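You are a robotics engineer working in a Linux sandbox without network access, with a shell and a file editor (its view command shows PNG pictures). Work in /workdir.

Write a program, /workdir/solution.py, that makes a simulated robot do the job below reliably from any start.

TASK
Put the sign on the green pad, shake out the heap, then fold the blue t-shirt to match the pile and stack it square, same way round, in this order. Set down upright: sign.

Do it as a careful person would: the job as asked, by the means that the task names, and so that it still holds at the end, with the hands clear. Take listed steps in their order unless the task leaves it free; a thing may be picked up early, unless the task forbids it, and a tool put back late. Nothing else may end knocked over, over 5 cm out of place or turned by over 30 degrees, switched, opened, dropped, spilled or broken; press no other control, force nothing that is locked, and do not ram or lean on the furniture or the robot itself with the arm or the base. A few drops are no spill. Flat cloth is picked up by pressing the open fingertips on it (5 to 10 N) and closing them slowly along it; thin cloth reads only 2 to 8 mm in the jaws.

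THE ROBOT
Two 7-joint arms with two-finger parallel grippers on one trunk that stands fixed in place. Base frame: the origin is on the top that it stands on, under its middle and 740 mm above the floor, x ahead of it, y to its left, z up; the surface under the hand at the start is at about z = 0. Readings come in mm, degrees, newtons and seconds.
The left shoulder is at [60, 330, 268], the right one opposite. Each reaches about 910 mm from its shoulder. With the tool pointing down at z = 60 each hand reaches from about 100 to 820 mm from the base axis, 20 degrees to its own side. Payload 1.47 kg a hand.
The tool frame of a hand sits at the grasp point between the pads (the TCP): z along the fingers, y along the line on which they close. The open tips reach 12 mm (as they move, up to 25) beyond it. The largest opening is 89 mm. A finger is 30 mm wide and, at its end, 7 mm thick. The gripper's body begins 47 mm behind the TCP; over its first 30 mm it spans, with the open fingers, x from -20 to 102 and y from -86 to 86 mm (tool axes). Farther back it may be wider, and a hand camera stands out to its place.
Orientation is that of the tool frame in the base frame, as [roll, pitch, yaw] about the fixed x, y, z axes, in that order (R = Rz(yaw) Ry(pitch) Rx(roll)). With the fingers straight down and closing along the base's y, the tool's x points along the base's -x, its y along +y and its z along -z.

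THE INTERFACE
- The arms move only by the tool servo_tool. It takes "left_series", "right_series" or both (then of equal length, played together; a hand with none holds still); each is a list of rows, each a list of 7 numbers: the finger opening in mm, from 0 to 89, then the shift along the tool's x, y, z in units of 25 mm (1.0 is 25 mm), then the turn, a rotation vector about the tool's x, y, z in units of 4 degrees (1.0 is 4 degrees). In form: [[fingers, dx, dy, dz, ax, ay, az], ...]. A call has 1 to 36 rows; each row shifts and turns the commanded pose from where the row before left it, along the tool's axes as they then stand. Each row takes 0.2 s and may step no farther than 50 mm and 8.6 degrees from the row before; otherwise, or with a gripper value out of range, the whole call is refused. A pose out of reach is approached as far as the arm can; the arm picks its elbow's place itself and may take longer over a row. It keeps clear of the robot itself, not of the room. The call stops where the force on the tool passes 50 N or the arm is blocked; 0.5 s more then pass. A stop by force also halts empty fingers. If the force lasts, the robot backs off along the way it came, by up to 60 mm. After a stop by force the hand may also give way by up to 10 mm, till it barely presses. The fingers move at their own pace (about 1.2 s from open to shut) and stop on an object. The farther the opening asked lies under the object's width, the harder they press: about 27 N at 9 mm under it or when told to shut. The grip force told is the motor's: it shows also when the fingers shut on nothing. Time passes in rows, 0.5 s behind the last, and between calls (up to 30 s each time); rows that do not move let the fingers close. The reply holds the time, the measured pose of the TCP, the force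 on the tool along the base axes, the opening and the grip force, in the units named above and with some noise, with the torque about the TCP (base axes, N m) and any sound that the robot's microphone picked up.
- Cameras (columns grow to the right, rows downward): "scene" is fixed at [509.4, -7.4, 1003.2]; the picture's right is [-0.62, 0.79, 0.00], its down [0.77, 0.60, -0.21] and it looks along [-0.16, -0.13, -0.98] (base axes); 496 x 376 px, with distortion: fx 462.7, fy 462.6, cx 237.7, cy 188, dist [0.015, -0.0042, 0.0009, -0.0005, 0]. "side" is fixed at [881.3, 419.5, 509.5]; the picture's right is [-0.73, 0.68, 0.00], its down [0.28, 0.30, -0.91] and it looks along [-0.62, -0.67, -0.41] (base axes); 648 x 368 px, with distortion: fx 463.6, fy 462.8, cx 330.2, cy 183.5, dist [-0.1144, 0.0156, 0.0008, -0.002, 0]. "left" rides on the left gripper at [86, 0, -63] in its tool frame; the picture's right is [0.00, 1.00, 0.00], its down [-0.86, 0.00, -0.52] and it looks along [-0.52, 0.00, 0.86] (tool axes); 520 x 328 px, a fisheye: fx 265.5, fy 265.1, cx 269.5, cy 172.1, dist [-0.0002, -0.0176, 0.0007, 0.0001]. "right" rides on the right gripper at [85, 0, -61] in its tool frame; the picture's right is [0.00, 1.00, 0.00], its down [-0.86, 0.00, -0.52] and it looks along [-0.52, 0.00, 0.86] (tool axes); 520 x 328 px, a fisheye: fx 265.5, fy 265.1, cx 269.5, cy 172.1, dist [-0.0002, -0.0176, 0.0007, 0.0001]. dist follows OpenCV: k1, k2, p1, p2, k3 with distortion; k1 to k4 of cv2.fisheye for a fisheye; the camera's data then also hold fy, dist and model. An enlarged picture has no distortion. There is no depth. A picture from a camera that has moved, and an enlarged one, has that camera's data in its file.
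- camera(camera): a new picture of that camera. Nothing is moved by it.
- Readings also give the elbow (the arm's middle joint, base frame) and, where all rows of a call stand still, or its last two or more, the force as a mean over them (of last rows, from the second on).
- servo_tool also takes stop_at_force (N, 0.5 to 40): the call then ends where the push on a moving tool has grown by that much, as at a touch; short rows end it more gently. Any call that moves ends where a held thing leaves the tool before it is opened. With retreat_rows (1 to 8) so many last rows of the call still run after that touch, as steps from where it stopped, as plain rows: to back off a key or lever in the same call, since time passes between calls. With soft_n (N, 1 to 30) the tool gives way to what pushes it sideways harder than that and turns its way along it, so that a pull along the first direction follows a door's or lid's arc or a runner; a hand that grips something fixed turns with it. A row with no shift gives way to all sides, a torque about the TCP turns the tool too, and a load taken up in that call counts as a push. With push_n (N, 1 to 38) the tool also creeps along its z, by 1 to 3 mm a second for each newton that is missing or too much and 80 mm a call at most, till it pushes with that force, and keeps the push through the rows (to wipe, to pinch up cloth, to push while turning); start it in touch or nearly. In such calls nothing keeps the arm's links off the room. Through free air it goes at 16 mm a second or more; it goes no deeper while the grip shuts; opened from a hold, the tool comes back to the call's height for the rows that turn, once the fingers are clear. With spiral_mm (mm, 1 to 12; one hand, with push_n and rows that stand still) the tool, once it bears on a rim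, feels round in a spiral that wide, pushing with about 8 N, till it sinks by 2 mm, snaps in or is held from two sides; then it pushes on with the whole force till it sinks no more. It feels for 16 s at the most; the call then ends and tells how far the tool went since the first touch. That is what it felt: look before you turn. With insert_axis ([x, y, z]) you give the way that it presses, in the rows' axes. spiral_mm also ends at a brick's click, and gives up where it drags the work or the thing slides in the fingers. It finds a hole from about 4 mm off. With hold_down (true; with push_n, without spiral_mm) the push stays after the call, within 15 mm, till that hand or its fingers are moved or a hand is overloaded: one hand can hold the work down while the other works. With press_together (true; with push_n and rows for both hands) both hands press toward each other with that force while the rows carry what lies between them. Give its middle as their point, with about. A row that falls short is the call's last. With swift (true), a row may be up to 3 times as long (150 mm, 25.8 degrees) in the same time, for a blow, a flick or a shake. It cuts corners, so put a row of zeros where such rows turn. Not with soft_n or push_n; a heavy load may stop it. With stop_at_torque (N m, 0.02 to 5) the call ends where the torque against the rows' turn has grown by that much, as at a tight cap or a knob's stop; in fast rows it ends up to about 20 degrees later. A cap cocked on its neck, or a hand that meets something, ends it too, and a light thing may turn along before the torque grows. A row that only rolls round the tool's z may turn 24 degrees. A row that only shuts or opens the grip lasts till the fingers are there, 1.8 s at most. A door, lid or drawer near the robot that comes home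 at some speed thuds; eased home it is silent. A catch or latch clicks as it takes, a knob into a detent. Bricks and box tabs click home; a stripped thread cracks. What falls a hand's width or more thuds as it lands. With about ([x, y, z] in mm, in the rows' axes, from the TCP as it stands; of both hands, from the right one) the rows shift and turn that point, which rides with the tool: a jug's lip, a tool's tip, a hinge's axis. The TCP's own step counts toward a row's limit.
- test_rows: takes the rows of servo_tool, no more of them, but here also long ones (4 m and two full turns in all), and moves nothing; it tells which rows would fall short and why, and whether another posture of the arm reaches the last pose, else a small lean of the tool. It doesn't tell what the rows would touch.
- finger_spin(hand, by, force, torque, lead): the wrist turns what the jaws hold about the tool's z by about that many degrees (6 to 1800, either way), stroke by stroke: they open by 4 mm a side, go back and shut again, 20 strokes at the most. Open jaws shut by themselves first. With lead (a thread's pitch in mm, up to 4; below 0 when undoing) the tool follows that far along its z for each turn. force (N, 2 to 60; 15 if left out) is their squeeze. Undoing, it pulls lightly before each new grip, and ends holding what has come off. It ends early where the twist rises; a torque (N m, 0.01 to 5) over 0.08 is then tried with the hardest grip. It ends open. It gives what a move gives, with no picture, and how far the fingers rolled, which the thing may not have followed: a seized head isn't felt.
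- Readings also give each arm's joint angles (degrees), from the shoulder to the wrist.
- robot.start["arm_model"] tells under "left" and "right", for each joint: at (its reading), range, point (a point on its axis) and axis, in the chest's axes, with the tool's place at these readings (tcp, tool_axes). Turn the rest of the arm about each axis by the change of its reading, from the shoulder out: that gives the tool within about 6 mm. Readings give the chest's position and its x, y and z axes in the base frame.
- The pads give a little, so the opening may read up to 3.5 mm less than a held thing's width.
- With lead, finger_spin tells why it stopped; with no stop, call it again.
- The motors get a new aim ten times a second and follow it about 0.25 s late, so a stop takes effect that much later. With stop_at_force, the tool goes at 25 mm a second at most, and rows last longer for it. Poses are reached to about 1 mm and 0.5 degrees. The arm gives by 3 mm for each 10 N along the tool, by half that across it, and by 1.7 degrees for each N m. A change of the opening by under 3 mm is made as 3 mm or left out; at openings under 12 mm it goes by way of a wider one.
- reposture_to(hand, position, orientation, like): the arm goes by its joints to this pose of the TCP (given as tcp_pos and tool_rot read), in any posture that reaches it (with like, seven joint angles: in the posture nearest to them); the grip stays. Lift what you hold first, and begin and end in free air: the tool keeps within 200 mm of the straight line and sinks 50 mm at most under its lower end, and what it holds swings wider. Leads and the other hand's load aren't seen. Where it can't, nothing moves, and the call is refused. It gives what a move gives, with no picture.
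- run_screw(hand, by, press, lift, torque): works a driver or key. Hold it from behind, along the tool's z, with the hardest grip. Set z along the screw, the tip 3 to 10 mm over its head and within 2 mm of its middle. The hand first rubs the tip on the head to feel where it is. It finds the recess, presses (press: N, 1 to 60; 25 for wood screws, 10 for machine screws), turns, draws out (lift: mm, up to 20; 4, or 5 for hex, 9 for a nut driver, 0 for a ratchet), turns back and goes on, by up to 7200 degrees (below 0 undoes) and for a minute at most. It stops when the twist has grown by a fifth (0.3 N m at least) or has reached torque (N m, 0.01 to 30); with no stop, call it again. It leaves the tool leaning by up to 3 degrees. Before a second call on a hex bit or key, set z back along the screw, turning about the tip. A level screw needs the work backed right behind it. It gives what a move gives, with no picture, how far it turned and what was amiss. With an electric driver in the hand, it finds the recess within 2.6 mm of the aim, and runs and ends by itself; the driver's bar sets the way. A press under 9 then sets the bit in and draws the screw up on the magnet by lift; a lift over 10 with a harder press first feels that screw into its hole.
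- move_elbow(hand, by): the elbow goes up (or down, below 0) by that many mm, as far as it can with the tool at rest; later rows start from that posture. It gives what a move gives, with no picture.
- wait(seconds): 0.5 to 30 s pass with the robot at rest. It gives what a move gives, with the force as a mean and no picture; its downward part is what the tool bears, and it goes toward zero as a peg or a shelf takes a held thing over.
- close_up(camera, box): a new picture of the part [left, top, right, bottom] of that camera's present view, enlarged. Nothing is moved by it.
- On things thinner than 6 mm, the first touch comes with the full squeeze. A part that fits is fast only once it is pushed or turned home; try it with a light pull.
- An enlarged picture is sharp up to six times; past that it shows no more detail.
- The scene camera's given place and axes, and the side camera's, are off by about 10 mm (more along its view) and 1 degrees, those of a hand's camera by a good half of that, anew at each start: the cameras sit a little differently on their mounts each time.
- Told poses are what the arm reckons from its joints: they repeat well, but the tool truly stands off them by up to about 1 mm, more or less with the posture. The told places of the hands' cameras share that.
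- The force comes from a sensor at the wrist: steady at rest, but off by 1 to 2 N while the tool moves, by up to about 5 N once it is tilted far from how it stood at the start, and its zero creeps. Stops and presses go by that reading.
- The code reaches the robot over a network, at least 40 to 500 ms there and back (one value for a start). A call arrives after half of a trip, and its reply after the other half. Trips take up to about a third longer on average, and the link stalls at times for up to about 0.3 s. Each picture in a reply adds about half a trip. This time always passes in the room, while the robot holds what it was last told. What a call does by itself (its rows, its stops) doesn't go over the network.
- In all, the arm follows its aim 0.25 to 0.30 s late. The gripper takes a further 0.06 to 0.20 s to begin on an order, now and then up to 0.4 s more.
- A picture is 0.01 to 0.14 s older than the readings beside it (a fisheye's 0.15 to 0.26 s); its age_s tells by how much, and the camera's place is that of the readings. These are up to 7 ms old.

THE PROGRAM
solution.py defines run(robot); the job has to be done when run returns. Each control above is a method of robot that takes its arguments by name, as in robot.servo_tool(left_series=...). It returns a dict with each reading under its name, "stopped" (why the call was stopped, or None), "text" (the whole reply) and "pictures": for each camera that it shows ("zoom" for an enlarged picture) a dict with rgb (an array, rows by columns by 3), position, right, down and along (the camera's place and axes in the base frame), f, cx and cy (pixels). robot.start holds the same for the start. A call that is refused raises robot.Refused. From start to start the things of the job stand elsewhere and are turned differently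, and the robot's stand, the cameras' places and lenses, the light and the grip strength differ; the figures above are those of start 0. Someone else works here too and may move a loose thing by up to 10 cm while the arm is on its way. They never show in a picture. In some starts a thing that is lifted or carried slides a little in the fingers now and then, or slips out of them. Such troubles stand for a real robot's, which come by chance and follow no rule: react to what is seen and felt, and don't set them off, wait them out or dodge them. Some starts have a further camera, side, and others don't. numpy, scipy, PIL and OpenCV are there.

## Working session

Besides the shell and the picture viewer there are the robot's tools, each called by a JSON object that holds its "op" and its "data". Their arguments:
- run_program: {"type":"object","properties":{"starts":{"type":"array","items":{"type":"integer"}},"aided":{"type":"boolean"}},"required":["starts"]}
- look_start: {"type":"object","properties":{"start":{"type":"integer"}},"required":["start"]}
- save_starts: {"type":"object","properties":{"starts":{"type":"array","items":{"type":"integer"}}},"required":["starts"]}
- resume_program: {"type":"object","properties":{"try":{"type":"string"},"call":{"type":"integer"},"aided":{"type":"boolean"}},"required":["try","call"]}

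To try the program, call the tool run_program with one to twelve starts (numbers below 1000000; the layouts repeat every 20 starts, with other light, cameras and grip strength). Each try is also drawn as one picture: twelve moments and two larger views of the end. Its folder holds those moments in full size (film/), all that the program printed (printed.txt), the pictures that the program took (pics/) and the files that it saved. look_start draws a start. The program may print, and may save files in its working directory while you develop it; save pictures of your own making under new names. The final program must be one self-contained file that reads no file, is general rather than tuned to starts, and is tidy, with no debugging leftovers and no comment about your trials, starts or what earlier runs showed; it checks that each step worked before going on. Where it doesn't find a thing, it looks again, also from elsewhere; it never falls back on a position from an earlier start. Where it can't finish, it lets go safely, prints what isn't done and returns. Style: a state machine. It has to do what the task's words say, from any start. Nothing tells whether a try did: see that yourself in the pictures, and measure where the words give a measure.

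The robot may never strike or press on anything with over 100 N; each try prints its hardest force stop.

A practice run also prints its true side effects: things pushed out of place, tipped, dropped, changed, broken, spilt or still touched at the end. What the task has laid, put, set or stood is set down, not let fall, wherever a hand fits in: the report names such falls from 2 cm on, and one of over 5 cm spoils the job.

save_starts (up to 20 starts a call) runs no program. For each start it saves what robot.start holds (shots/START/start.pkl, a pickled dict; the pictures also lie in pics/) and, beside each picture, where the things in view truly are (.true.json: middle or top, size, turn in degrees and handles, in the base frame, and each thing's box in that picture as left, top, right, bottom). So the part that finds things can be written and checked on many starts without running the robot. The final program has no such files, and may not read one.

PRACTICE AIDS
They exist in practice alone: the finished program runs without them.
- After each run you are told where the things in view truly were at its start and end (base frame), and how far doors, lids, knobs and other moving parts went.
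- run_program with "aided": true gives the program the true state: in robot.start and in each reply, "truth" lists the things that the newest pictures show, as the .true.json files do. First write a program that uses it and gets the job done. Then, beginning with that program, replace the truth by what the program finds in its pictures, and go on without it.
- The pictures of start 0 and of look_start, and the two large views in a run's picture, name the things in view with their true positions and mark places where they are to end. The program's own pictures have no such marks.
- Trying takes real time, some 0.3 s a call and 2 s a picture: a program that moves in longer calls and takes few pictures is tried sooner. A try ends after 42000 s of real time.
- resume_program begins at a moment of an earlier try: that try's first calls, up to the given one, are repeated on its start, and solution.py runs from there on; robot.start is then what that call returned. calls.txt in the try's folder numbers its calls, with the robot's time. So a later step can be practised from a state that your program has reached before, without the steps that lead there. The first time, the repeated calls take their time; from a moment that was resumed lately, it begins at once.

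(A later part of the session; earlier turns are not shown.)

```bash
cd /workdir; ls; wc -l src/*.py; cat mk.sh; cat src/base.py
```

```text
__pycache__
e1.py
e2.py
e3.py
e4.py
e5.py
e6.py
e6m.py
e7.py
flags
load.txt
mk.sh
mock.py
mont.py
pics
runs
shots
solution.py
src
start0
t1.py
t2.py
t3.py
t4.py
t5.py
t6.py
tools.py
v
wall.txt
  192 src/base.py
   83 src/dev.py
  518 src/job.py
  345 src/see.py
 1138 total
#!/bin/bash
cd /workdir; rm -f flags/*; cat src/base.py src/see.py src/job.py src/dev.py "$@" > solution.py; python3 -m py_compile solution.py
"""Puts the sign on its pad, shakes out the heaped t-shirt, folds it like the pile and stacks it there."""
import math

import cv2
import numpy as np
from scipy import ndimage, optimize, signal, spatial
from scipy.spatial.transform import Rotation

# The robot. Lengths are in mm and angles in degrees, in the base frame.
HANDS = ("left", "right")
SIDE = {"left": 1.0, "right": -1.0}
OTHER = {"left": "right", "right": "left"}
SHOULDER = {"left": np.array([60.0, 330.0, 268.0]), "right": np.array([60.0, -330.0, 268.0])}
DOWN = np.diag([-1.0, 1.0, -1.0])
OPEN = 89.0
TIP = 25.0
WRIST = (272.0, 76.0)


def vec(*values):
    return np.array(values, float)


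def unit(v):
    v = np.asarray(v, float)
    return v / max(np.linalg.norm(v), 1e-9)


def gap(a, b):
    return math.hypot(a[0] - b[0], a[1] - b[1])


def heading(v):
    return math.degrees(math.atan2(v[1], v[0]))


def toward(degrees):
    return vec(math.cos(math.radians(degrees)), math.sin(math.radians(degrees)))


def wrap(degrees, period=360.0):
    return (degrees + period / 2) % period - period / 2


def turned(points, degrees):
    c, s = toward(degrees)
    return np.asarray(points, float) @ np.array([[c, s], [-s, c]])


def pose(xy, z, twist, lean=(0.0, 0.0)):
    """Place of the shut fingertips, heading of the hand's camera side, and lean of the fingers from plumb."""
    return vec(xy[0], xy[1], z, twist, lean[0], lean[1])


def tool_axes(p):
    swing = Rotation.from_rotvec([p[5], -p[4], 0], degrees=True)
    return (swing * Rotation.from_euler("z", p[3] - 180, degrees=True)).as_matrix() @ DOWN


def radial(hand, xy):
    return heading(np.asarray(xy[:2]) - SHOULDER[hand][:2])


def wrist_reach(hand, xy, z, lean):
    c, s = toward(lean)
    return math.hypot(max(gap(xy, SHOULDER[hand]) - WRIST[0] * s - WRIST[1] * c, 0),
                      z + WRIST[0] * c - WRIST[1] * s - SHOULDER[hand][2])


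def reach(hand, xy, z, twist=None, lean=0.0, limits=(112.0, 615.0)):
    """A pose that leans to or from the shoulder no more than the arm's length asks for."""
    out = radial(hand, xy)
    leans = sorted(lean + np.arange(-30.0, 121.0 - lean, 2.0), key=lambda a: abs(a - lean))
    lengths = np.array([wrist_reach(hand, xy, z, a) for a in leans])
    lean = leans[np.argmin(np.abs(lengths - np.clip(lengths, *limits)))]
    return pose(xy, z, out if twist is None else twist, toward(out) * lean)


def twist_for(hand, xy, closing):
    """The twist that shuts the fingers along a heading, with the camera facing away from the shoulder."""
    out = radial(hand, xy)
    return out + wrap(closing + 90 - out, 180)


class Arms:
    """Turns paths of poses into rows and remembers where each hand was sent."""

    def __init__(self, robot):
        self.robot = robot
        self.last = robot.start
        self.grip = {h: OPEN for h in HANDS}
        self.aim = {}
        for h in HANDS:
            twist = radial(h, robot.start[h + "_tcp_pos"]) + SIDE[h] * robot.start[h + "_joint angles"][6]
            self.aim[h] = self.measured(h, twist)

    def axes(self, hand):
        return Rotation.from_euler("xyz", self.last[hand + "_tool_rot"], degrees=True).as_matrix()

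    def measured(self, hand, twist):
        r = self.axes(hand)
        lean = unit(r[:2, 2]) * math.degrees(math.acos(np.clip(-r[2, 2], -1, 1)))
        x = Rotation.from_rotvec([-lean[1], lean[0], 0], degrees=True).apply(r[:, 0])
        tip = np.array(self.last[hand + "_tcp_pos"]) + TIP * r[:, 2]
        return pose(tip, tip[2], twist + wrap(heading(x) - twist), lean)

    def width(self, hand):
        return self.last[hand + "_gripper_width"]

    def at_height(self, hand, z):
        return reach(hand, self.aim[hand], z, self.aim[hand][3])

    def tracks(self, legs, step):
        """A leg is {hand: pose, "grip": {hand: opening}, "step": mm a row, "rows": least number of rows}."""
        hands = [h for h in HANDS if any(h in leg or h in leg.get("grip", ()) for leg in legs)]
        now = {h: np.append(self.aim[h], self.grip[h]) for h in hands}
        out = {h: [] for h in hands}
        for leg in legs:
            goal = {h: np.append(leg.get(h, now[h][:6]), leg.get("grip", {}).get(h, now[h][6])) for h in hands}
            pace, n = leg.get("step", step), leg.get("rows", 1)
            for h in hands:
                goal[h][2] = max(goal[h][2], 0.0)
                way = [tool_axes(now[h] + (goal[h] - now[h]) * k / 8) for k in range(9)]
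                spin = 8 * max(Rotation.from_matrix(r.T @ s).magnitude() for r, s in zip(way, way[1:]))
                n = max(n, math.ceil(np.linalg.norm(goal[h][:3] - now[h][:3]) / pace),
                        math.ceil(math.degrees(spin) / (8.0 if pace <= 45 else min(pace / 4, 23.0))))
            for h in hands:
                out[h] += [np.append((now[h] + (goal[h] - now[h]) * k / n)[:6], goal[h][6]) for k in range(1, n + 1)]
            now = goal
        return out

    def rows(self, hand, track):
        out, r = [], tool_axes(self.aim[hand])
        p = self.aim[hand][:3] - TIP * r[:, 2]
        for row in track:
            s = tool_axes(row)
            q = row[:3] - TIP * s[:, 2]
            out.append([float(row[6]), *(r.T @ (q - p) / 25).tolist(),
                        *(Rotation.from_matrix(r.T @ s).as_rotvec(degrees=True) / 4).tolist()])
            p, r = q, s
        return out

    def go(self, *legs, step=45.0, **options):
        """Plays the legs and tells whether they ran to their end."""
        if max(leg.get("step", step) for leg in legs) > 45:
            options["swift"] = True
        tracks = self.tracks(legs, step)
        for k in range(0, len(next(iter(tracks.values()))), 36):
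            part = {h: t[k:k + 36] for h, t in tracks.items()}
            self.last = self.robot.servo_tool(**{h + "_series": self.rows(h, t) for h, t in part.items()}, **options)
            plain = not self.last["stopped"] and "push_n" not in options and "out of reach" not in self.last["text"]
            for h, t in part.items():
                real = self.measured(h, t[-1][3])
                miss = np.abs(real - t[-1][:6])
                self.aim[h] = t[-1][:6] if plain and miss[:3].max() < 6 and miss[3:].max() < 2 else real
                self.grip[h] = t[-1][6]
            log(self, "go", list(part))  # dev
            if self.last["stopped"]:
                return False
        return True


class Camera:
    """A picture and its lens; fix is a small turn (degrees) and shift of the camera along its own axes."""

    def __init__(self, picture, fix=np.zeros(6)):
        self.picture = picture
        self.rgb = np.asarray(picture["rgb"])
        axes = np.array([picture["right"], picture["down"], picture["along"]], float)
        self.pos = np.array(picture["position"], float) + fix[3:] @ axes
        self.axes = Rotation.from_rotvec(fix[:3], degrees=True).as_matrix() @ axes
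        self.f = vec(picture["f"], picture.get("fy", picture["f"]))
        self.c = vec(picture["cx"], picture["cy"])
        self.dist = np.array(picture.get("dist", np.zeros(5)), float)
        self.fisheye = picture.get("model") == "fisheye"

    def project(self, points):
        q = (np.asarray(points, float) - self.pos) @ self.axes.T
        k = self.dist
        if self.fisheye:
            r = np.hypot(q[..., 0], q[..., 1]) + 1e-9
            t = np.minimum(np.arctan2(r, q[..., 2]), 1.6)
            s = t * np.polyval([k[3], k[2], k[1], k[0], 1], t * t) / r
            x, y = q[..., 0] * s, q[..., 1] * s
        else:
            u, v = (q[..., i] / np.maximum(q[..., 2], 1e-3) for i in (0, 1))
            r2 = np.minimum(u * u + v * v, 1.6)
            g = np.polyval([k[4], k[1], k[0], 1], r2)
            x = u * g + 2 * k[2] * u * v + k[3] * (r2 + 2 * u * u)
            y = v * g + k[2] * (r2 + 2 * v * v) + 2 * k[3] * u * v
        return np.stack([x, y], -1) * self.f + self.c
```

```bash
cd /workdir; cat src/job.py
```

```text
class Slipped(Exception):
    """A hand has lost the cloth, or was stopped while it carried it."""


def pair(middle, z, span, twists, direction=90.0, tilt=0.0):
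    """Poses of both hands, a span apart; the left one lies in the given direction from the right one."""
    level_span, rise = span / 2 * toward(tilt)
    return {h: reach(h, middle + SIDE[h] * level_span * toward(direction), z - SIDE[h] * rise, twist)
            for h, twist in zip(HANDS, twists)}


def flipped(middle, z, span, direction, flip, inward):
    """Poses of both hands at the side edges of a packet. Its collar pointed in the given direction
    before the hands, leaning toward each other, rolled it up and over by flip degrees."""
    across = toward(direction + 90)
    return {h: pose(middle + SIDE[h] * span / 2 * across, z, direction - 90 + SIDE[h] * (90 - flip), -SIDE[h] * inward * across)
            for h in HANDS}


def shake(poses):
    """Legs that jerk the hands down and up twice."""
    return [{"rows": 1}] + [{**{h: p - [0, 0, drop, 0, 0, 0] for h, p in poses.items()}, "step": 140}
                            for drop in (130, 0, 130, 0)] + [{"rows": 2}]


class Job:
    """Each state is a method that returns the next state."""

    def __init__(self, robot):
        self.arms = Arms(robot)
        self.eyes = Eyes(self.arms)
        self.visits = {}
        self.todo = ["put the sign on the pad", "shake out the heap", "fold the t-shirt", "stack it on the pile"]
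        self.pile = self.pad = self.sign = self.spot = None
        self.cloth = self.lie = None
        self.pile_top = 40.0
        self.far_edge = None
        self.rope_twist = -80.0

    # Finding things

    def survey(self):
        n = self.visits["survey"] - 1
        cameras = self.eyes.look_from({"left": reach("left", (340 + 50 * n, 200 - 70 * n), 560, 0, 25),
                                       "right": reach("right", (340 + 50 * n, -380 + 70 * n), 560, 0, 25)})
        if not self.find_pile(cameras):
            return self.survey
        spot = orange_spot(cameras[1], np.append(self.pile.centre, self.pile_top), 130)
        if spot is not None:
            shots = list(zip(HANDS, cameras))
            for views in CALIBRATION_VIEWS:
                poses = {h: self.eyes.aimed(h, spot + offset, twist, spot, aside)
                         for h, (offset, twist, aside) in zip(HANDS, views)}
                shots += zip(HANDS, self.eyes.look_from(poses))
            spot = self.eyes.calibrate(shots, spot)
            if spot is not None:
                self.spot, self.pile_top = spot[:2], spot[2]
        cameras = self.eyes.look_from({"left": self.eyes.over("left", (420, 200)),
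                                       "right": self.eyes.over("right", self.pile.place((40, 0)), 430)})
        if not self.find_pile(cameras[1:]):
            return self.survey
        table = blobs(morph(TopView(cameras, 0).bare, cv2.MORPH_OPEN, 10), 0)[0]
        self.far_edge = np.percentile([GRID[table[:, k], k, 0].max() for k in np.flatnonzero(table.sum(0) > 200)], 20)
        say("far edge", self.far_edge)  # dev
        return self.fetch_sign

    def find_pile(self, cameras):
        """The green pad, and the pile: the blue rectangle next to it."""
        pads = [Box.around(m) for m in blobs(TopView(cameras, PAD_TOP).green, 2500)]
        piles = [(Box.around(m), m) for m in blobs(morph(TopView(cameras, self.pile_top - 6).blue, cv2.MORPH_OPEN, 12), 6e4)]
        pairs = [(gap(pad.centre, pile.centre), pad, pile, mask) for pad in pads for pile, mask in piles
                 if pad.size[0] < 200 and area(mask) > 0.8 * pile.size.prod()]
        if not pairs:
            return False
        _, self.pad, self.pile, mask = min(pairs, key=lambda pair: pair[0])
        say("pad", self.pad.centre.round(), self.pad.size.round(), round(self.pad.heading, 1), "pile", self.pile.centre.round(), self.pile.size.round(), round(self.pile.heading, 1))  # dev
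        return True

    def look_at_pile(self):
        return self.find_pile(self.eyes.look_from({"right": self.eyes.over("right", self.pile.place((90, 20)), 430)}))

    def find_sign(self, cameras, base=0.0):
        """The sign's footprint: where it shows both at the level of its foot and at that of its top."""
        low, high = (morph(TopView(cameras, base + z).red, cv2.MORPH_CLOSE, 6) for z in (2, SIGN_SIZE[2] - 2))
        masks = blobs(ndimage.binary_fill_holes(low) & ndimage.binary_fill_holes(high), 600)
        boxes = [box for box in map(Box.around, masks) if box.size[0] < 130]
        say("sign", [(b.centre.round(), b.size.round(), round(b.heading, 1)) for b in boxes])  # dev
        return min(boxes, key=lambda box: np.abs(box.size - SIGN_SIZE[:2]).sum(), default=None)

    # The sign

    def fetch_sign(self):
        arms, n = self.arms, self.visits["fetch_sign"] - 1
        if self.sign is None:
            self.sign = self.find_sign(self.eyes.look_from({"right": self.eyes.over("right", (520, -180 + 120 * wrap(n, 3)))}))
            if self.sign is None:
                return self.fetch_sign
        twist = 80 + wrap(self.sign.heading - 80, 180)
        before, self.sign = self.sign, self.find_sign(self.hover(self.sign.centre, twist))
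        if self.sign is None or gap(self.sign.centre, before.centre) > 25:
            return self.fetch_sign
        twist += wrap(self.sign.heading - twist, 180)
        arms.go({"right": reach("right", self.sign.centre, 52, twist), "step": 50}, {"rows": 1})
        if arms.go({"right": reach("right", self.sign.centre, GRASP_HEIGHT, twist)}, step=6, stop_at_force=6):
            arms.go({"grip": {"right": SIGN_SIZE[1] - 7}})
            if self.holds_sign():
                return self.place_sign
        return self.leave_sign(70)

    def hover(self, xy, twist):
        self.arms.go({"right": reach("right", xy, 160, twist), "grip": {"right": 70}, "step": 110}, {"rows": 3})
        return [self.eyes.look("right")]

    def holds_sign(self):
        return self.arms.last["right_grasp_force"] > 5 and abs(self.arms.width("right") - SIGN_SIZE[1] + 1) < 5

    def place_sign(self):
        """Carries the sign low, clear of the pile, and lowers it till the pad bears it."""
        arms = self.arms
        away = toward(self.pad.heading + 90)
        away *= np.sign(away @ (self.pad.centre - self.pile.centre))
        goal, now = self.pad.centre + 6 * away, arms.aim["right"]
        twist, z = now[3] + wrap(self.pad.heading - now[3], 180), GRASP_HEIGHT + PAD_TOP + 19
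        lane = self.pad.place((np.clip(self.pad.local(now)[0], -130, 130), 0)) + 20 * away
        if arms.go({"right": arms.at_height("right", z), "step": 10}, {"right": reach("right", lane, z, twist)},
                   {"right": reach("right", goal + 14 * away, z, twist)}, {"right": reach("right", goal, z, twist)},
                   step=25) and self.holds_sign():
            arms.go({"right": arms.at_height("right", z - 26)}, step=2, stop_at_force=2.5)
        return self.leave_sign(SIGN_SIZE[1] + 9)

    def leave_sign(self, opening):
        arms = self.arms
        arms.go({"grip": {"right": opening}, "rows": 4}, {"right": arms.at_height("right", 75), "step": 25})
        return self.check_sign

    def check_sign(self):
        now = self.arms.aim["right"]
        cameras = self.hover(now, now[3])
        self.look_at_pile()
        self.sign = self.find_sign(cameras, PAD_TOP * (gap(now, self.pad.centre) < 60))
        if self.sign is None or (np.abs(self.pad.local(self.sign.centre)) > self.pad.size / 2 - [48, 11]).any():
            return self.fetch_sign
        if abs(self.sign.size[1] - SIGN_SIZE[1]) < 8:
            self.todo.remove("put the sign on the pad")
        return self.study

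    # Handling cloth

    def holds(self, *hands):
        return all(self.arms.grip[h] == 0 and self.arms.width(h) > 1 for h in hands)

    def pinch(self, grabs, jaw=50.0, surface=0.0, clear=100.0, push=6, closing=(1, 1, 0.5, 0), drift=None):
        """Presses the open fingertips on the cloth and shuts them along it; a grab is a place and a twist."""
        arms = self.arms
        low = {h: reach(h, xy, surface + 4, twist, limits=(100, 635)) for h, (xy, twist) in grabs.items()}
        high = {h: reach(h, p, surface + clear, p[3]) for h, p in low.items()}
        arms.go({**high, "grip": dict.fromkeys(low, jaw), "step": 100}, {"rows": 1}, {**low, "step": 40})
        if any(gap(arms.aim[h], p) > 10 or arms.aim[h][2] > p[2] + 40 for h, p in low.items()):
            return False
        if not arms.go(*[{"grip": dict.fromkeys(low, jaw * share),
                          **{h: arms.aim[h] + [*(shift * (1 - share)), 0, 0, 0, 0] for h, shift in (drift or {}).items()}}
                         for share in closing], push_n=push):
            arms.go({"grip": dict.fromkeys(low, 0)})
        return self.holds(*low)

    def let_go(self, *hands, opening=36, sweep=None):
        """Opens and rises; a sweep, which is a change of pose, first lays the pinched-up edge flat."""
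        arms = self.arms
        legs = [] if sweep is None else [{**{h: arms.aim[h] + sweep * share for h in hands}, "step": 22}
                                         for share in ([0.1, 0.1, 1, 0, 0.3, 0.3], 1)]
        ends = legs[-1] if legs else arms.aim
        arms.go({"grip": dict.fromkeys(hands, opening), "rows": 3}, *legs,
                {h: reach(h, ends[h], ends[h][2] + 90, ends[h][3]) for h in hands})

    def carry(self, *legs, **options):
        held = [h for h in HANDS if self.holds(h)]
        if not (self.arms.go(*legs, **options) or "stop_at_force" in options) or not self.holds(*held):
            raise Slipped

    def span(self):
        return np.linalg.norm(self.arms.aim["left"][:3] - self.arms.aim["right"][:3])

    def stretch(self, most):
        """Draws the hands apart till the cloth between them is taut; returns their distance."""
        aim = self.arms.aim
        apart = np.append(unit(aim["left"][:3] - aim["right"][:3]) * most / 2, [0, 0, 0])
        self.carry({h: aim[h] + SIDE[h] * apart for h in HANDS}, step=4.5, stop_at_force=3)
        say("span", round(self.span()))  # dev
        return self.span() - 4

    def find_cloth(self, cameras, z):
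        view = TopView(cameras, z)
        on_table = GRID[..., 0] < self.far_edge
        view.bare &= on_table
        masks = blobs(view.blue & on_table & ~self.pile.region(25), 5000)
        self.view = view  # dev
        return Cloth(view, masks[0]) if masks else None

    def see_cloth(self, places=None, z=520.0, possible=lambda lie: True):
        """Looks down on the given places and fits the flat t-shirt's outline to the cloth."""
        places = places or {"left": (400, 260), "right": (400, -40)}
        self.cloth = self.find_cloth(self.eyes.look_from({h: self.eyes.over(h, xy, z) for h, xy in places.items()}), 4)
        self.lie = self.cloth and Lie.find(self.cloth, possible)
        picture(self, self.view)  # dev
        return self.cloth

    def see_packet(self):
        places = {"left": (340, 260), "right": (340, -40)}
        self.cloth = self.find_cloth(self.eyes.look_from({h: self.eyes.over(h, xy) for h, xy in places.items()}), 10)
        packet = self.cloth and Packet(self.cloth, 90.0)
        self.lie = None; picture(self, self.view)  # dev
        say("packet", packet.centre.round(), packet.size.round(), round(packet.heading, 1), round(packet.excess))  # dev
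        return packet

    def on_edge(self, lateral, end):
        """A place just inside the shoulder's edge (end 1) or the hem (end -1), as they really lie."""
        lie = self.lie.at_end(end)
        along = end * toward(lie.turn + 90)
        height = np.interp(abs(lateral), *SHOULDER_LINE.T) if end > 0 else -LENGTH
        edge = self.cloth.edge(lie.place((lateral, height)), along, 70)
        return None if edge is None else edge - along * (24 if end > 0 else 18)

    def line_grabs(self, laterals):
        """Grabs at both ends of a line along the t-shirt, with the fingers shutting across it."""
        places = {h: self.on_edge(lateral, SIDE[h]) for h, lateral in laterals.items()}
        if any(xy is None or not 178 < gap(xy, SHOULDER[h]) < 720 for h, xy in places.items()):
            return None
        return {h: (xy, twist_for(h, xy, self.lie.turn) if h == "right" else self.lie.turn - 90) for h, xy in places.items()}

    # Shaking out

    def study(self):
        """Looks at the loose t-shirt and chooses the next step."""
        if not self.see_cloth():
            return self.study
        lie = self.lie
        if lie and lie.score > 600:
            open_out = abs(lie.turn) < 20 and lie.shows((0, 0), 130) > 0.6 and lie.covered(130, -45, -560) > 0.97
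            if V.get("again") and not MOCK and self.visits["study"] == 2: return self.take_side  # dev
            if open_out and lie.face_up and lie.score > 1100 and lie.shows((0, -LENGTH), 200) > 0.75:
                return self.turn_over
            if open_out or -20 < lie.turn < 75 and lie.face_up and lie.shows((-SEAM, -60), 70) > 0.6:
                return self.take_side
        return self.take_tip

    def take_tip(self):
        """Takes the wearer's left sleeve by its end, or else what sticks out most, with the left hand."""
        if self.visits["take_tip"] > 1: flag(self)  # dev
        lie, tips = self.lie, self.cloth.tips()
        if lie and lie.score > 600:
            ends = [SLEEVE_END * [side, 1] for side in ((1, -1) if lie.face_up else (-1, 1))]
            tips = [self.cloth.corner(lie.place(end), unit(lie.place(end) - lie.place(SPOT)))
                    for end in ends if lie.shows(end, 60) > 0.7] + tips
        xy, inward = next((tip for tip in tips if 180 < gap(tip[0], SHOULDER["left"]) < 720), tips[0])
        out = radial("left", xy)
        twist = out + wrap(heading(inward) - out)
        twist, self.rope_twist = (twist, -80) if abs(twist - out) < 132 else (out + wrap(twist - out, 180), 100)
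        say("tip", xy.round(), round(heading(inward)), "twist", round(twist), self.rope_twist)  # dev
        self.arms.go({"right": pose((300, -420), 420, -20), "step": 110})
        if self.pinch({"left": (xy, twist)}, clear=180):
            return self.draw_out
        self.let_go("left")
        return self.study

    def draw_out(self):
        """Lets the t-shirt hang from one hand, shakes it and draws it out on the table like a rope."""
        arms = self.arms
        hand = "left" if self.holds("left") else "right"
        other, side = OTHER[hand], SIDE[hand]
        twist = self.rope_twist if hand == "left" else np.clip(arms.aim[hand][3], -100, 100)
        top = {hand: reach(hand, (LANE, 60 * side), 1020, twist - 50 * side)}
        self.carry({hand: arms.at_height(hand, max(arms.aim[hand][2], 250)), "step": 80},
                   {**top, other: pose((330, -400 * side), 420, -10 * side), "step": 100}, *shake(top))
        first, last = (-180, 460) if hand == "left" else (300, -220)
        self.carry({hand: reach(hand, (LANE, first), 800, twist - 50 * side)},
                   {hand: reach(hand, (LANE, first + 50 * side), 690, twist - 50 * side)},
                   {hand: reach(hand, (LANE, last), 350, twist)}, step=80)
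        return self.take_end

    def take_end(self):
        """The free hand takes the end that hung lowest: the corner across from the one that is held."""
        holder = "left" if self.holds("left") else "right"
        hand, held = OTHER[holder], self.arms.aim[holder]
        if not self.see_cloth({hand: (LANE, held[1] - SIDE[holder] * 440)}, 440):
            return self.draw_out
        xy, inward = self.cloth.grab(max(self.cloth.outline,
                                         key=lambda p: gap(p, held) * (SIDE[holder] * (held[1] - p[1]) > 0)))
        say("end", xy.round(), round(heading(inward)))  # dev
        if self.pinch({hand: (xy, twist_for(hand, xy, heading(inward)))}):
            return self.spread
        self.let_go(hand)
        return self.take_end

    def spread(self):
        """Shakes the t-shirt between both hands, first aslant so that no sleeve stays draped over it,
        and lays it away from the robot."""
        arms = self.arms
        twists, span = [arms.aim[h][3] for h in HANDS], self.span() + 50
        aslant = pair(vec(430, 110), 650, span, twists, tilt=60)
        aslant["left"][4:] += 45 * toward(-80)
        self.carry({h: arms.at_height(h, max(arms.aim[h][2], 250)) for h in HANDS}, aslant,
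                   *shake({"right": aslant["right"]}), pair(vec(450, 110), 680, span + 10, twists), step=110)
        span = self.stretch(170)
        if span < 690 and self.visits["spread"] % 2:
            flag(self)  # dev
            self.let_go("right")
            return self.draw_out
        y, far = span / 2 - 255, self.far_edge - 40
        self.carry(*shake(pair(vec(450, 110), 680, span, twists)),
                   pair(vec(205, y), 540, span - 10, twists), pair(vec(200, y), 480, span - 10, twists),
                   pair(vec(300, y), 405, span - 10, twists), pair(vec(far - 5, y), 120, span - 25, twists),
                   {**pair(vec(far, y), 25, span - 35, twists), "step": 45}, step=70)
        self.let_go("left")
        return self.take_shoulder

    def take_shoulder(self):
        """The left hand takes the shoulder on the side whose hem corner the right hand holds."""
        held = self.arms.aim["right"]
        lie = self.see_cloth({"left": (330, 130)}, 480, lambda lie: gap(lie.place(HEM_CORNER * [-1, 1]), held) < 220) and self.lie
        grabs = lie and lie.score > 600 and lie.shows((-SEAM, -60), 70) > 0.6 and self.line_grabs({"left": -SEAM})
        if not grabs:
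            self.let_go("right")
            return self.study
        if self.pinch(grabs):
            return self.lay_flat
        self.let_go("left")
        return self.take_shoulder

    def take_side(self):
        """Takes the shoulder and the hem corner on the wearer's right."""
        side = -1 if self.lie.face_up else 1
        grabs = self.line_grabs({"left": side * SEAM})
        corner = self.lie.place(HEM_CORNER * [side, 1])
        xy, inward = self.cloth.corner(corner, unit(corner - self.lie.place((0, -LENGTH + 300))))
        if not grabs or gap(xy, corner) > 90 or gap(xy, SHOULDER["right"]) < 178:
            return self.take_tip
        if self.pinch({**grabs, "right": (xy, twist_for("right", xy, heading(inward)))}):
            return self.lay_flat
        self.let_go(*HANDS)
        return self.study

    def lay_flat(self):
        """Shakes the t-shirt by one side and draws it over the table's far edge toward the robot."""
        arms = self.arms
        twists = (-90, np.clip(arms.aim["right"][3] - self.lie.turn, -60, 90))

        def at(x, y, z, span, tilt=7):
            return pair(vec(x, y), z, span, twists, 88.5, tilt)
        self.carry({h: arms.at_height(h, 200) for h in HANDS}, at(480, 70, 680, self.span() + 30), step=90)
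        span = self.stretch(110)
        x, y = self.far_edge + 55, self.pile.centre[1] + self.pile.size[1] / 2 + 65 + span / 2
        self.carry(*shake(at(480, 70, 680, span)), at(x, y, 610, span), at(x, y, 130, span),
                   {**at(x - 175, y, 70, span, 0), "step": 50}, {**at(215, y, 20, span - 5, 0), "step": 50}, step=80)
        self.let_go(*HANDS)
        return self.study

    def recover(self):
        """After a slip: one hand starts again with what it still holds."""
        flag(self)  # dev
        arms = self.arms
        held = [h for h in HANDS if self.holds(h)]
        self.let_go(*[h for h in HANDS if h not in held[:1]])
        return self.draw_out if held else self.study

    # Folding

    def turn_over(self):
        """Lifts the far fold line and lays the t-shirt face down with that side folded over."""
        if self.visits["turn_over"] == 1:  # dev
            self.todo.remove("shake out the heap")
        grabs = self.line_grabs(dict(zip(HANDS, V["line"])))
        say("grabs", grabs and {h: (g[0].round(), self.lie.local(g[0]).round(), round(g[1])) for h, g in grabs.items()})  # dev
        if grabs is None or not self.pinch(grabs, 40):
            self.let_go(*HANDS)
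            return self.study
        aim, span = self.arms.aim, self.span()
        start, twists = (aim["left"][:2] + aim["right"][:2]) / 2, [aim[h][3] - self.lie.turn for h in HANDS]
        far, y = self.far_edge + 55, self.pile.centre[1] + self.pile.size[1] / 2 + 65 + span / 2

        def at(x, z, extra=25):
            return pair(vec(x, y), z, span + extra, twists)
        self.carry(pair(start - [10, 0], 70, span + 10, twists), at(start[0] - 20, 330), at(560, 640), *shake(at(560, 640)),
                   at(far, 580), at(far, 140), {**at(far - 175, 80), "step": 50}, {**at(300, 40), "step": 50},
                   {**at(self.far_edge - 450, 16, 8), "step": 35}, step=80)
        self.let_go(*HANDS)
        return self.fold_side

    def near_crease(self):
        """The folded edge that faces the robot: its distance from the t-shirt's middle at the shoulder and at the hem."""
        lie = self.lie
        edges = [self.cloth.edge(lie.place((-HALF_WIDTH, y)), -toward(lie.turn)) for y in np.linspace(-90, -630, 13)]
        edges = np.array([lie.local(edge) for edge in edges if edge is not None])
        say("near", edges[:, 0].round().tolist())  # dev
        return np.polyval(np.polyfit(edges[:, 1], -edges[:, 0], 1), [-60, -LENGTH]) if len(edges) > 10 else None

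    def fold_side(self):
        """Takes the far sleeve and hem corner and folds that side over."""
        self.see_cloth({"left": (380, 260), "right": (380, -40)}, possible=lambda lie: abs(lie.turn) < 25)
        lie, near = self.lie, self.near_crease()
        far = V["width"] - near
        far[0] = np.clip(far[0], HALF_WIDTH - 10, HALF_WIDTH + 12)
        ends = lie.place(np.column_stack([far, [-60, -LENGTH]]))
        turn = heading(ends[0] - ends[1]) - 90
        across = toward(turn)
        lateral = min(310, lie.local((self.far_edge - 32, lie.place(SLEEVE_END)[1]))[0])
        corner = self.cloth.edge(lie.at_end(-1).place(HEM_CORNER + [0, 22]), across)
        places = {"left": self.on_edge(lateral, 1), "right": None if corner is None else corner - V["inset"] * across}
        say("grabs", {h: (g.round(), lie.local(g).round()) for h, g in places.items()}, near.round(), far.round())  # dev
        twists = {"left": turn - 90, "right": turn + 90}
        if not self.pinch({h: (places[h], twists[h]) for h in HANDS}, 40):
            self.let_go(*HANDS)
            return self.fold_side
        start = {h: self.arms.aim[h][:2] for h in HANDS}
        gathered, height = dict(zip(HANDS, V["take"])), dict(zip(HANDS, (17, 11)))

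        def at(h, angle):
            c, s = toward(angle)
            flap = (start[h] - ends[0]) @ across
            arm = flap - gathered[h] * angle / 180
            return reach(h, start[h] + (arm * c - flap) * across, height[h] * (angle / 180) + 4 + 0.8 * arm * s, twists[h])
        self.carry(*[{h: at(h, angle) for h in HANDS} for angle in range(30, 181, 30)], step=35)
        self.let_go(*HANDS, sweep=vec(*(-V["sweep0"] * across), -6, 0, 0, 0))
        return self.fold_hem

    def fold_hem(self):
        """Lifts the hem, which draws the collar within reach of both hands, and folds it over."""
        strip = self.see_packet()
        up = toward(strip.heading)
        twists = [strip.heading - 90 + twist for twist in (-10, 0)]
        outward = {h: -SIDE[h] * toward(strip.heading + 90) for h in HANDS}
        sides = {h: self.cloth.edge(strip.below_collar(strip.size[0] - 35) + 130 * outward[h], outward[h]) for h in HANDS}
        hem = {h: self.cloth.edge(sides[h] - V["corner"] * outward[h] - 35 * up, -up) for h in HANDS}
        say("hem", [strip.local(p).round().tolist() for p in hem.values()])  # dev
        if not self.pinch({h: (hem[h] + V["hem"] * up, twist) for h, twist in zip(HANDS, twists)}, 40, 4):
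            self.let_go(*HANDS)
            return self.fold_hem
        start, span = (self.arms.aim["left"][:2] + self.arms.aim["right"][:2]) / 2, self.span()

        def at(middle, z):
            return pair(middle, z, span + 4, twists, strip.heading - 90)
        self.carry(at(start + 15 * up, 100), at(start - 10 * up, 340), {"rows": 3})
        cloth = self.find_cloth([self.eyes.look("left")], 4)
        outline = strip.local(cloth.outline)
        collar = outline[np.abs(outline[:, 1]) < 110, 0].max()
        self.cloth = cloth; picture(self, self.view); say("collar", strip.place((collar, 0)).round())  # dev
        crease, flap = collar - V["length"], strip.size[0] - V["length"] - 38 - V["hem"]
        self.carry(*[at(strip.place((crease + flap * c, 0)), 26 + flap * s)
                     for c, s in ((-0.1, 0.95), (0.35, 0.72), (0.72, 0.38), (0.93, 0.12), (1, 0))], step=35)
        self.let_go(*HANDS, sweep=vec(*(V["sweep1"] * up), V["h1"] - 26, 0, 0, 0))
        return self.stack

    def stack(self):
        """Takes the packet by both side edges, turns it over in the air and lays it face up on the pile."""
        arms, packet = self.arms, self.see_packet()
        self.look_at_pile()
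        across, jaw, depth = toward(packet.heading + 90), V["jaw"], V["depth"]
        edges = {h: self.cloth.edge(packet.below_collar(depth, SIDE[h] * packet.size[1] / 2), SIDE[h] * across) for h in HANDS}
        say("edges", [packet.local(e).round().tolist() for e in edges.values()])  # dev
        grabs = {h: (edges[h] - SIDE[h] * (jaw / 2 - V["beyond"]) * across, packet.heading - 90 + 90 * SIDE[h]) for h in HANDS}
        if not self.pinch(grabs, jaw, 6, push=8, closing=(1, 1, 1, 0.66, 0.66, 0.33, 0.33, 0),
                          drift={h: -SIDE[h] * V["drift"] * across for h in HANDS}):
            self.let_go(*HANDS, opening=jaw)
            return self.stack
        peek(self)  # dev
        pile, top, span = self.pile, self.pile_top + 9, self.span()
        start, lean = (arms.aim["left"][:2] + arms.aim["right"][:2]) / 2, V["lean"]
        up, hanging = toward(packet.heading), packet.size[0] - depth + 8

        def turning(xy, z, share, flip, inward):
            return flipped(xy, z, span, packet.heading + share * (pile.heading - packet.heading), flip, inward)

        def over_pile(along, z, flip, inward):
            ahead = vec(0, 0, 0, 0, *(toward(pile.heading) * np.clip(along / 10, 0, 14)))
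            return {h: p + ahead for h, p in turning(pile.place((along, 0)), top + z, 1, flip, inward).items()}
        self.carry(turning(start - 5 * up, 70, 0, 0, 6), turning(start - 150 * up, 330, 0, 0, 8), step=40)
        peek(self)  # dev
        self.carry(turning((370, -10), 350, 0.33, 0, 22), turning((385, -40), 350, 0.67, 18, 48), turning((400, -70), 350, 1, 50, 70))
        span = self.stretch(40) + V["taut"]
        peek(self)  # dev
        self.carry(turning((400, -170), 365, 1, 110, 70), turning(pile.place((-50, 20)), 380, 1, V["over"], 62))
        peek(self)  # dev
        far = pile.size[0] / 2 - (pile.size[0] - packet.size[0]) / 2
        end, touch = far - packet.size[0] + depth, far - V["touch"]
        self.carry({**over_pile(touch - 15, hanging + 50, V["flip"], 60), "step": 30},
                   {**over_pile(touch, hanging + 25, V["flip"], 60), "step": 8}, {"rows": 2})
        peek(self)  # dev
        self.carry(over_pile(touch, hanging - 10, V["flip"], 60), over_pile(end + 50, 75, 165, (60 + lean) / 2),
                   {**over_pile(end, V["height"], V["last"], lean), "step": 20}, step=35)
        peek(self)  # dev
        out = {h: vec(*(SIDE[h] * V["out"] * toward(pile.heading + 90)), V["rise"], 0, 0, 0) for h in HANDS}
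        arms.go({"grip": dict.fromkeys(HANDS, V["open"]), "rows": 3}, {**{h: arms.aim[h] + out[h] for h in HANDS}, "step": 12},
                {h: arms.aim[h] + out[h] * 1.3 + [0, 0, 80, 0, 0, 0] for h in HANDS})
        return self.check_stack

    def check_stack(self):
        self.arms.go({"left": reach("left", (330, -100), 300, -120), "step": 100})
        cameras = self.eyes.look_from({"left": pose((330, 200), 400, -20), "right": self.eyes.over("right", self.pile.place((-20, 0)), 500)})[1:]
        view = TopView(cameras, self.pile_top + 18)
        packet = Packet(Cloth(view, blobs(morph(view.blue, cv2.MORPH_OPEN, 8), 6e4)[0]), self.pile.heading + 180)
        say("stack", self.pile.local(packet.centre).round(), packet.size.round(), round(wrap(packet.heading - self.pile.heading - 180), 1), round(packet.excess))  # dev
        peek(self)  # dev
        self.eyes.look_from({"right": self.eyes.aimed("right", np.append(self.pile.place((0, 300)), 150), 0, np.append(self.pile.centre, 60), (0, -0.3))})  # dev
        self.eyes.look_from({"right": self.eyes.over("right", self.pile.place((150, 0)), 330)})  # dev
        return None


LANE = 420.0
SEAM = 198.0
HALF_WIDTH = 143.0
GRASP_HEIGHT = 15.0
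CALIBRATION_VIEWS = (
    (((-100, 430, 330), 20, (0.5, -0.1)), ((-20, 0, 440), 50, (0.4, -0.1))),
    (((-40, 450, 470), -20, (0.7, -0.2)), ((-100, -170, 240), 20, (-0.5, -0.2))),
    (((-40, 430, 400), -45, (0.0, 0.0)), ((-20, 0, 160), 0, (0.0, -0.2))),
    (((40, 340, 240), -60, (0.5, -0.2)), ((-30, -40, 260), -55, (-0.4, 0.0))),
    (((20, 420, 270), -115, (-0.4, -0.1)), ((0, 20, 330), -100, (0.5, -0.2))),
)
```

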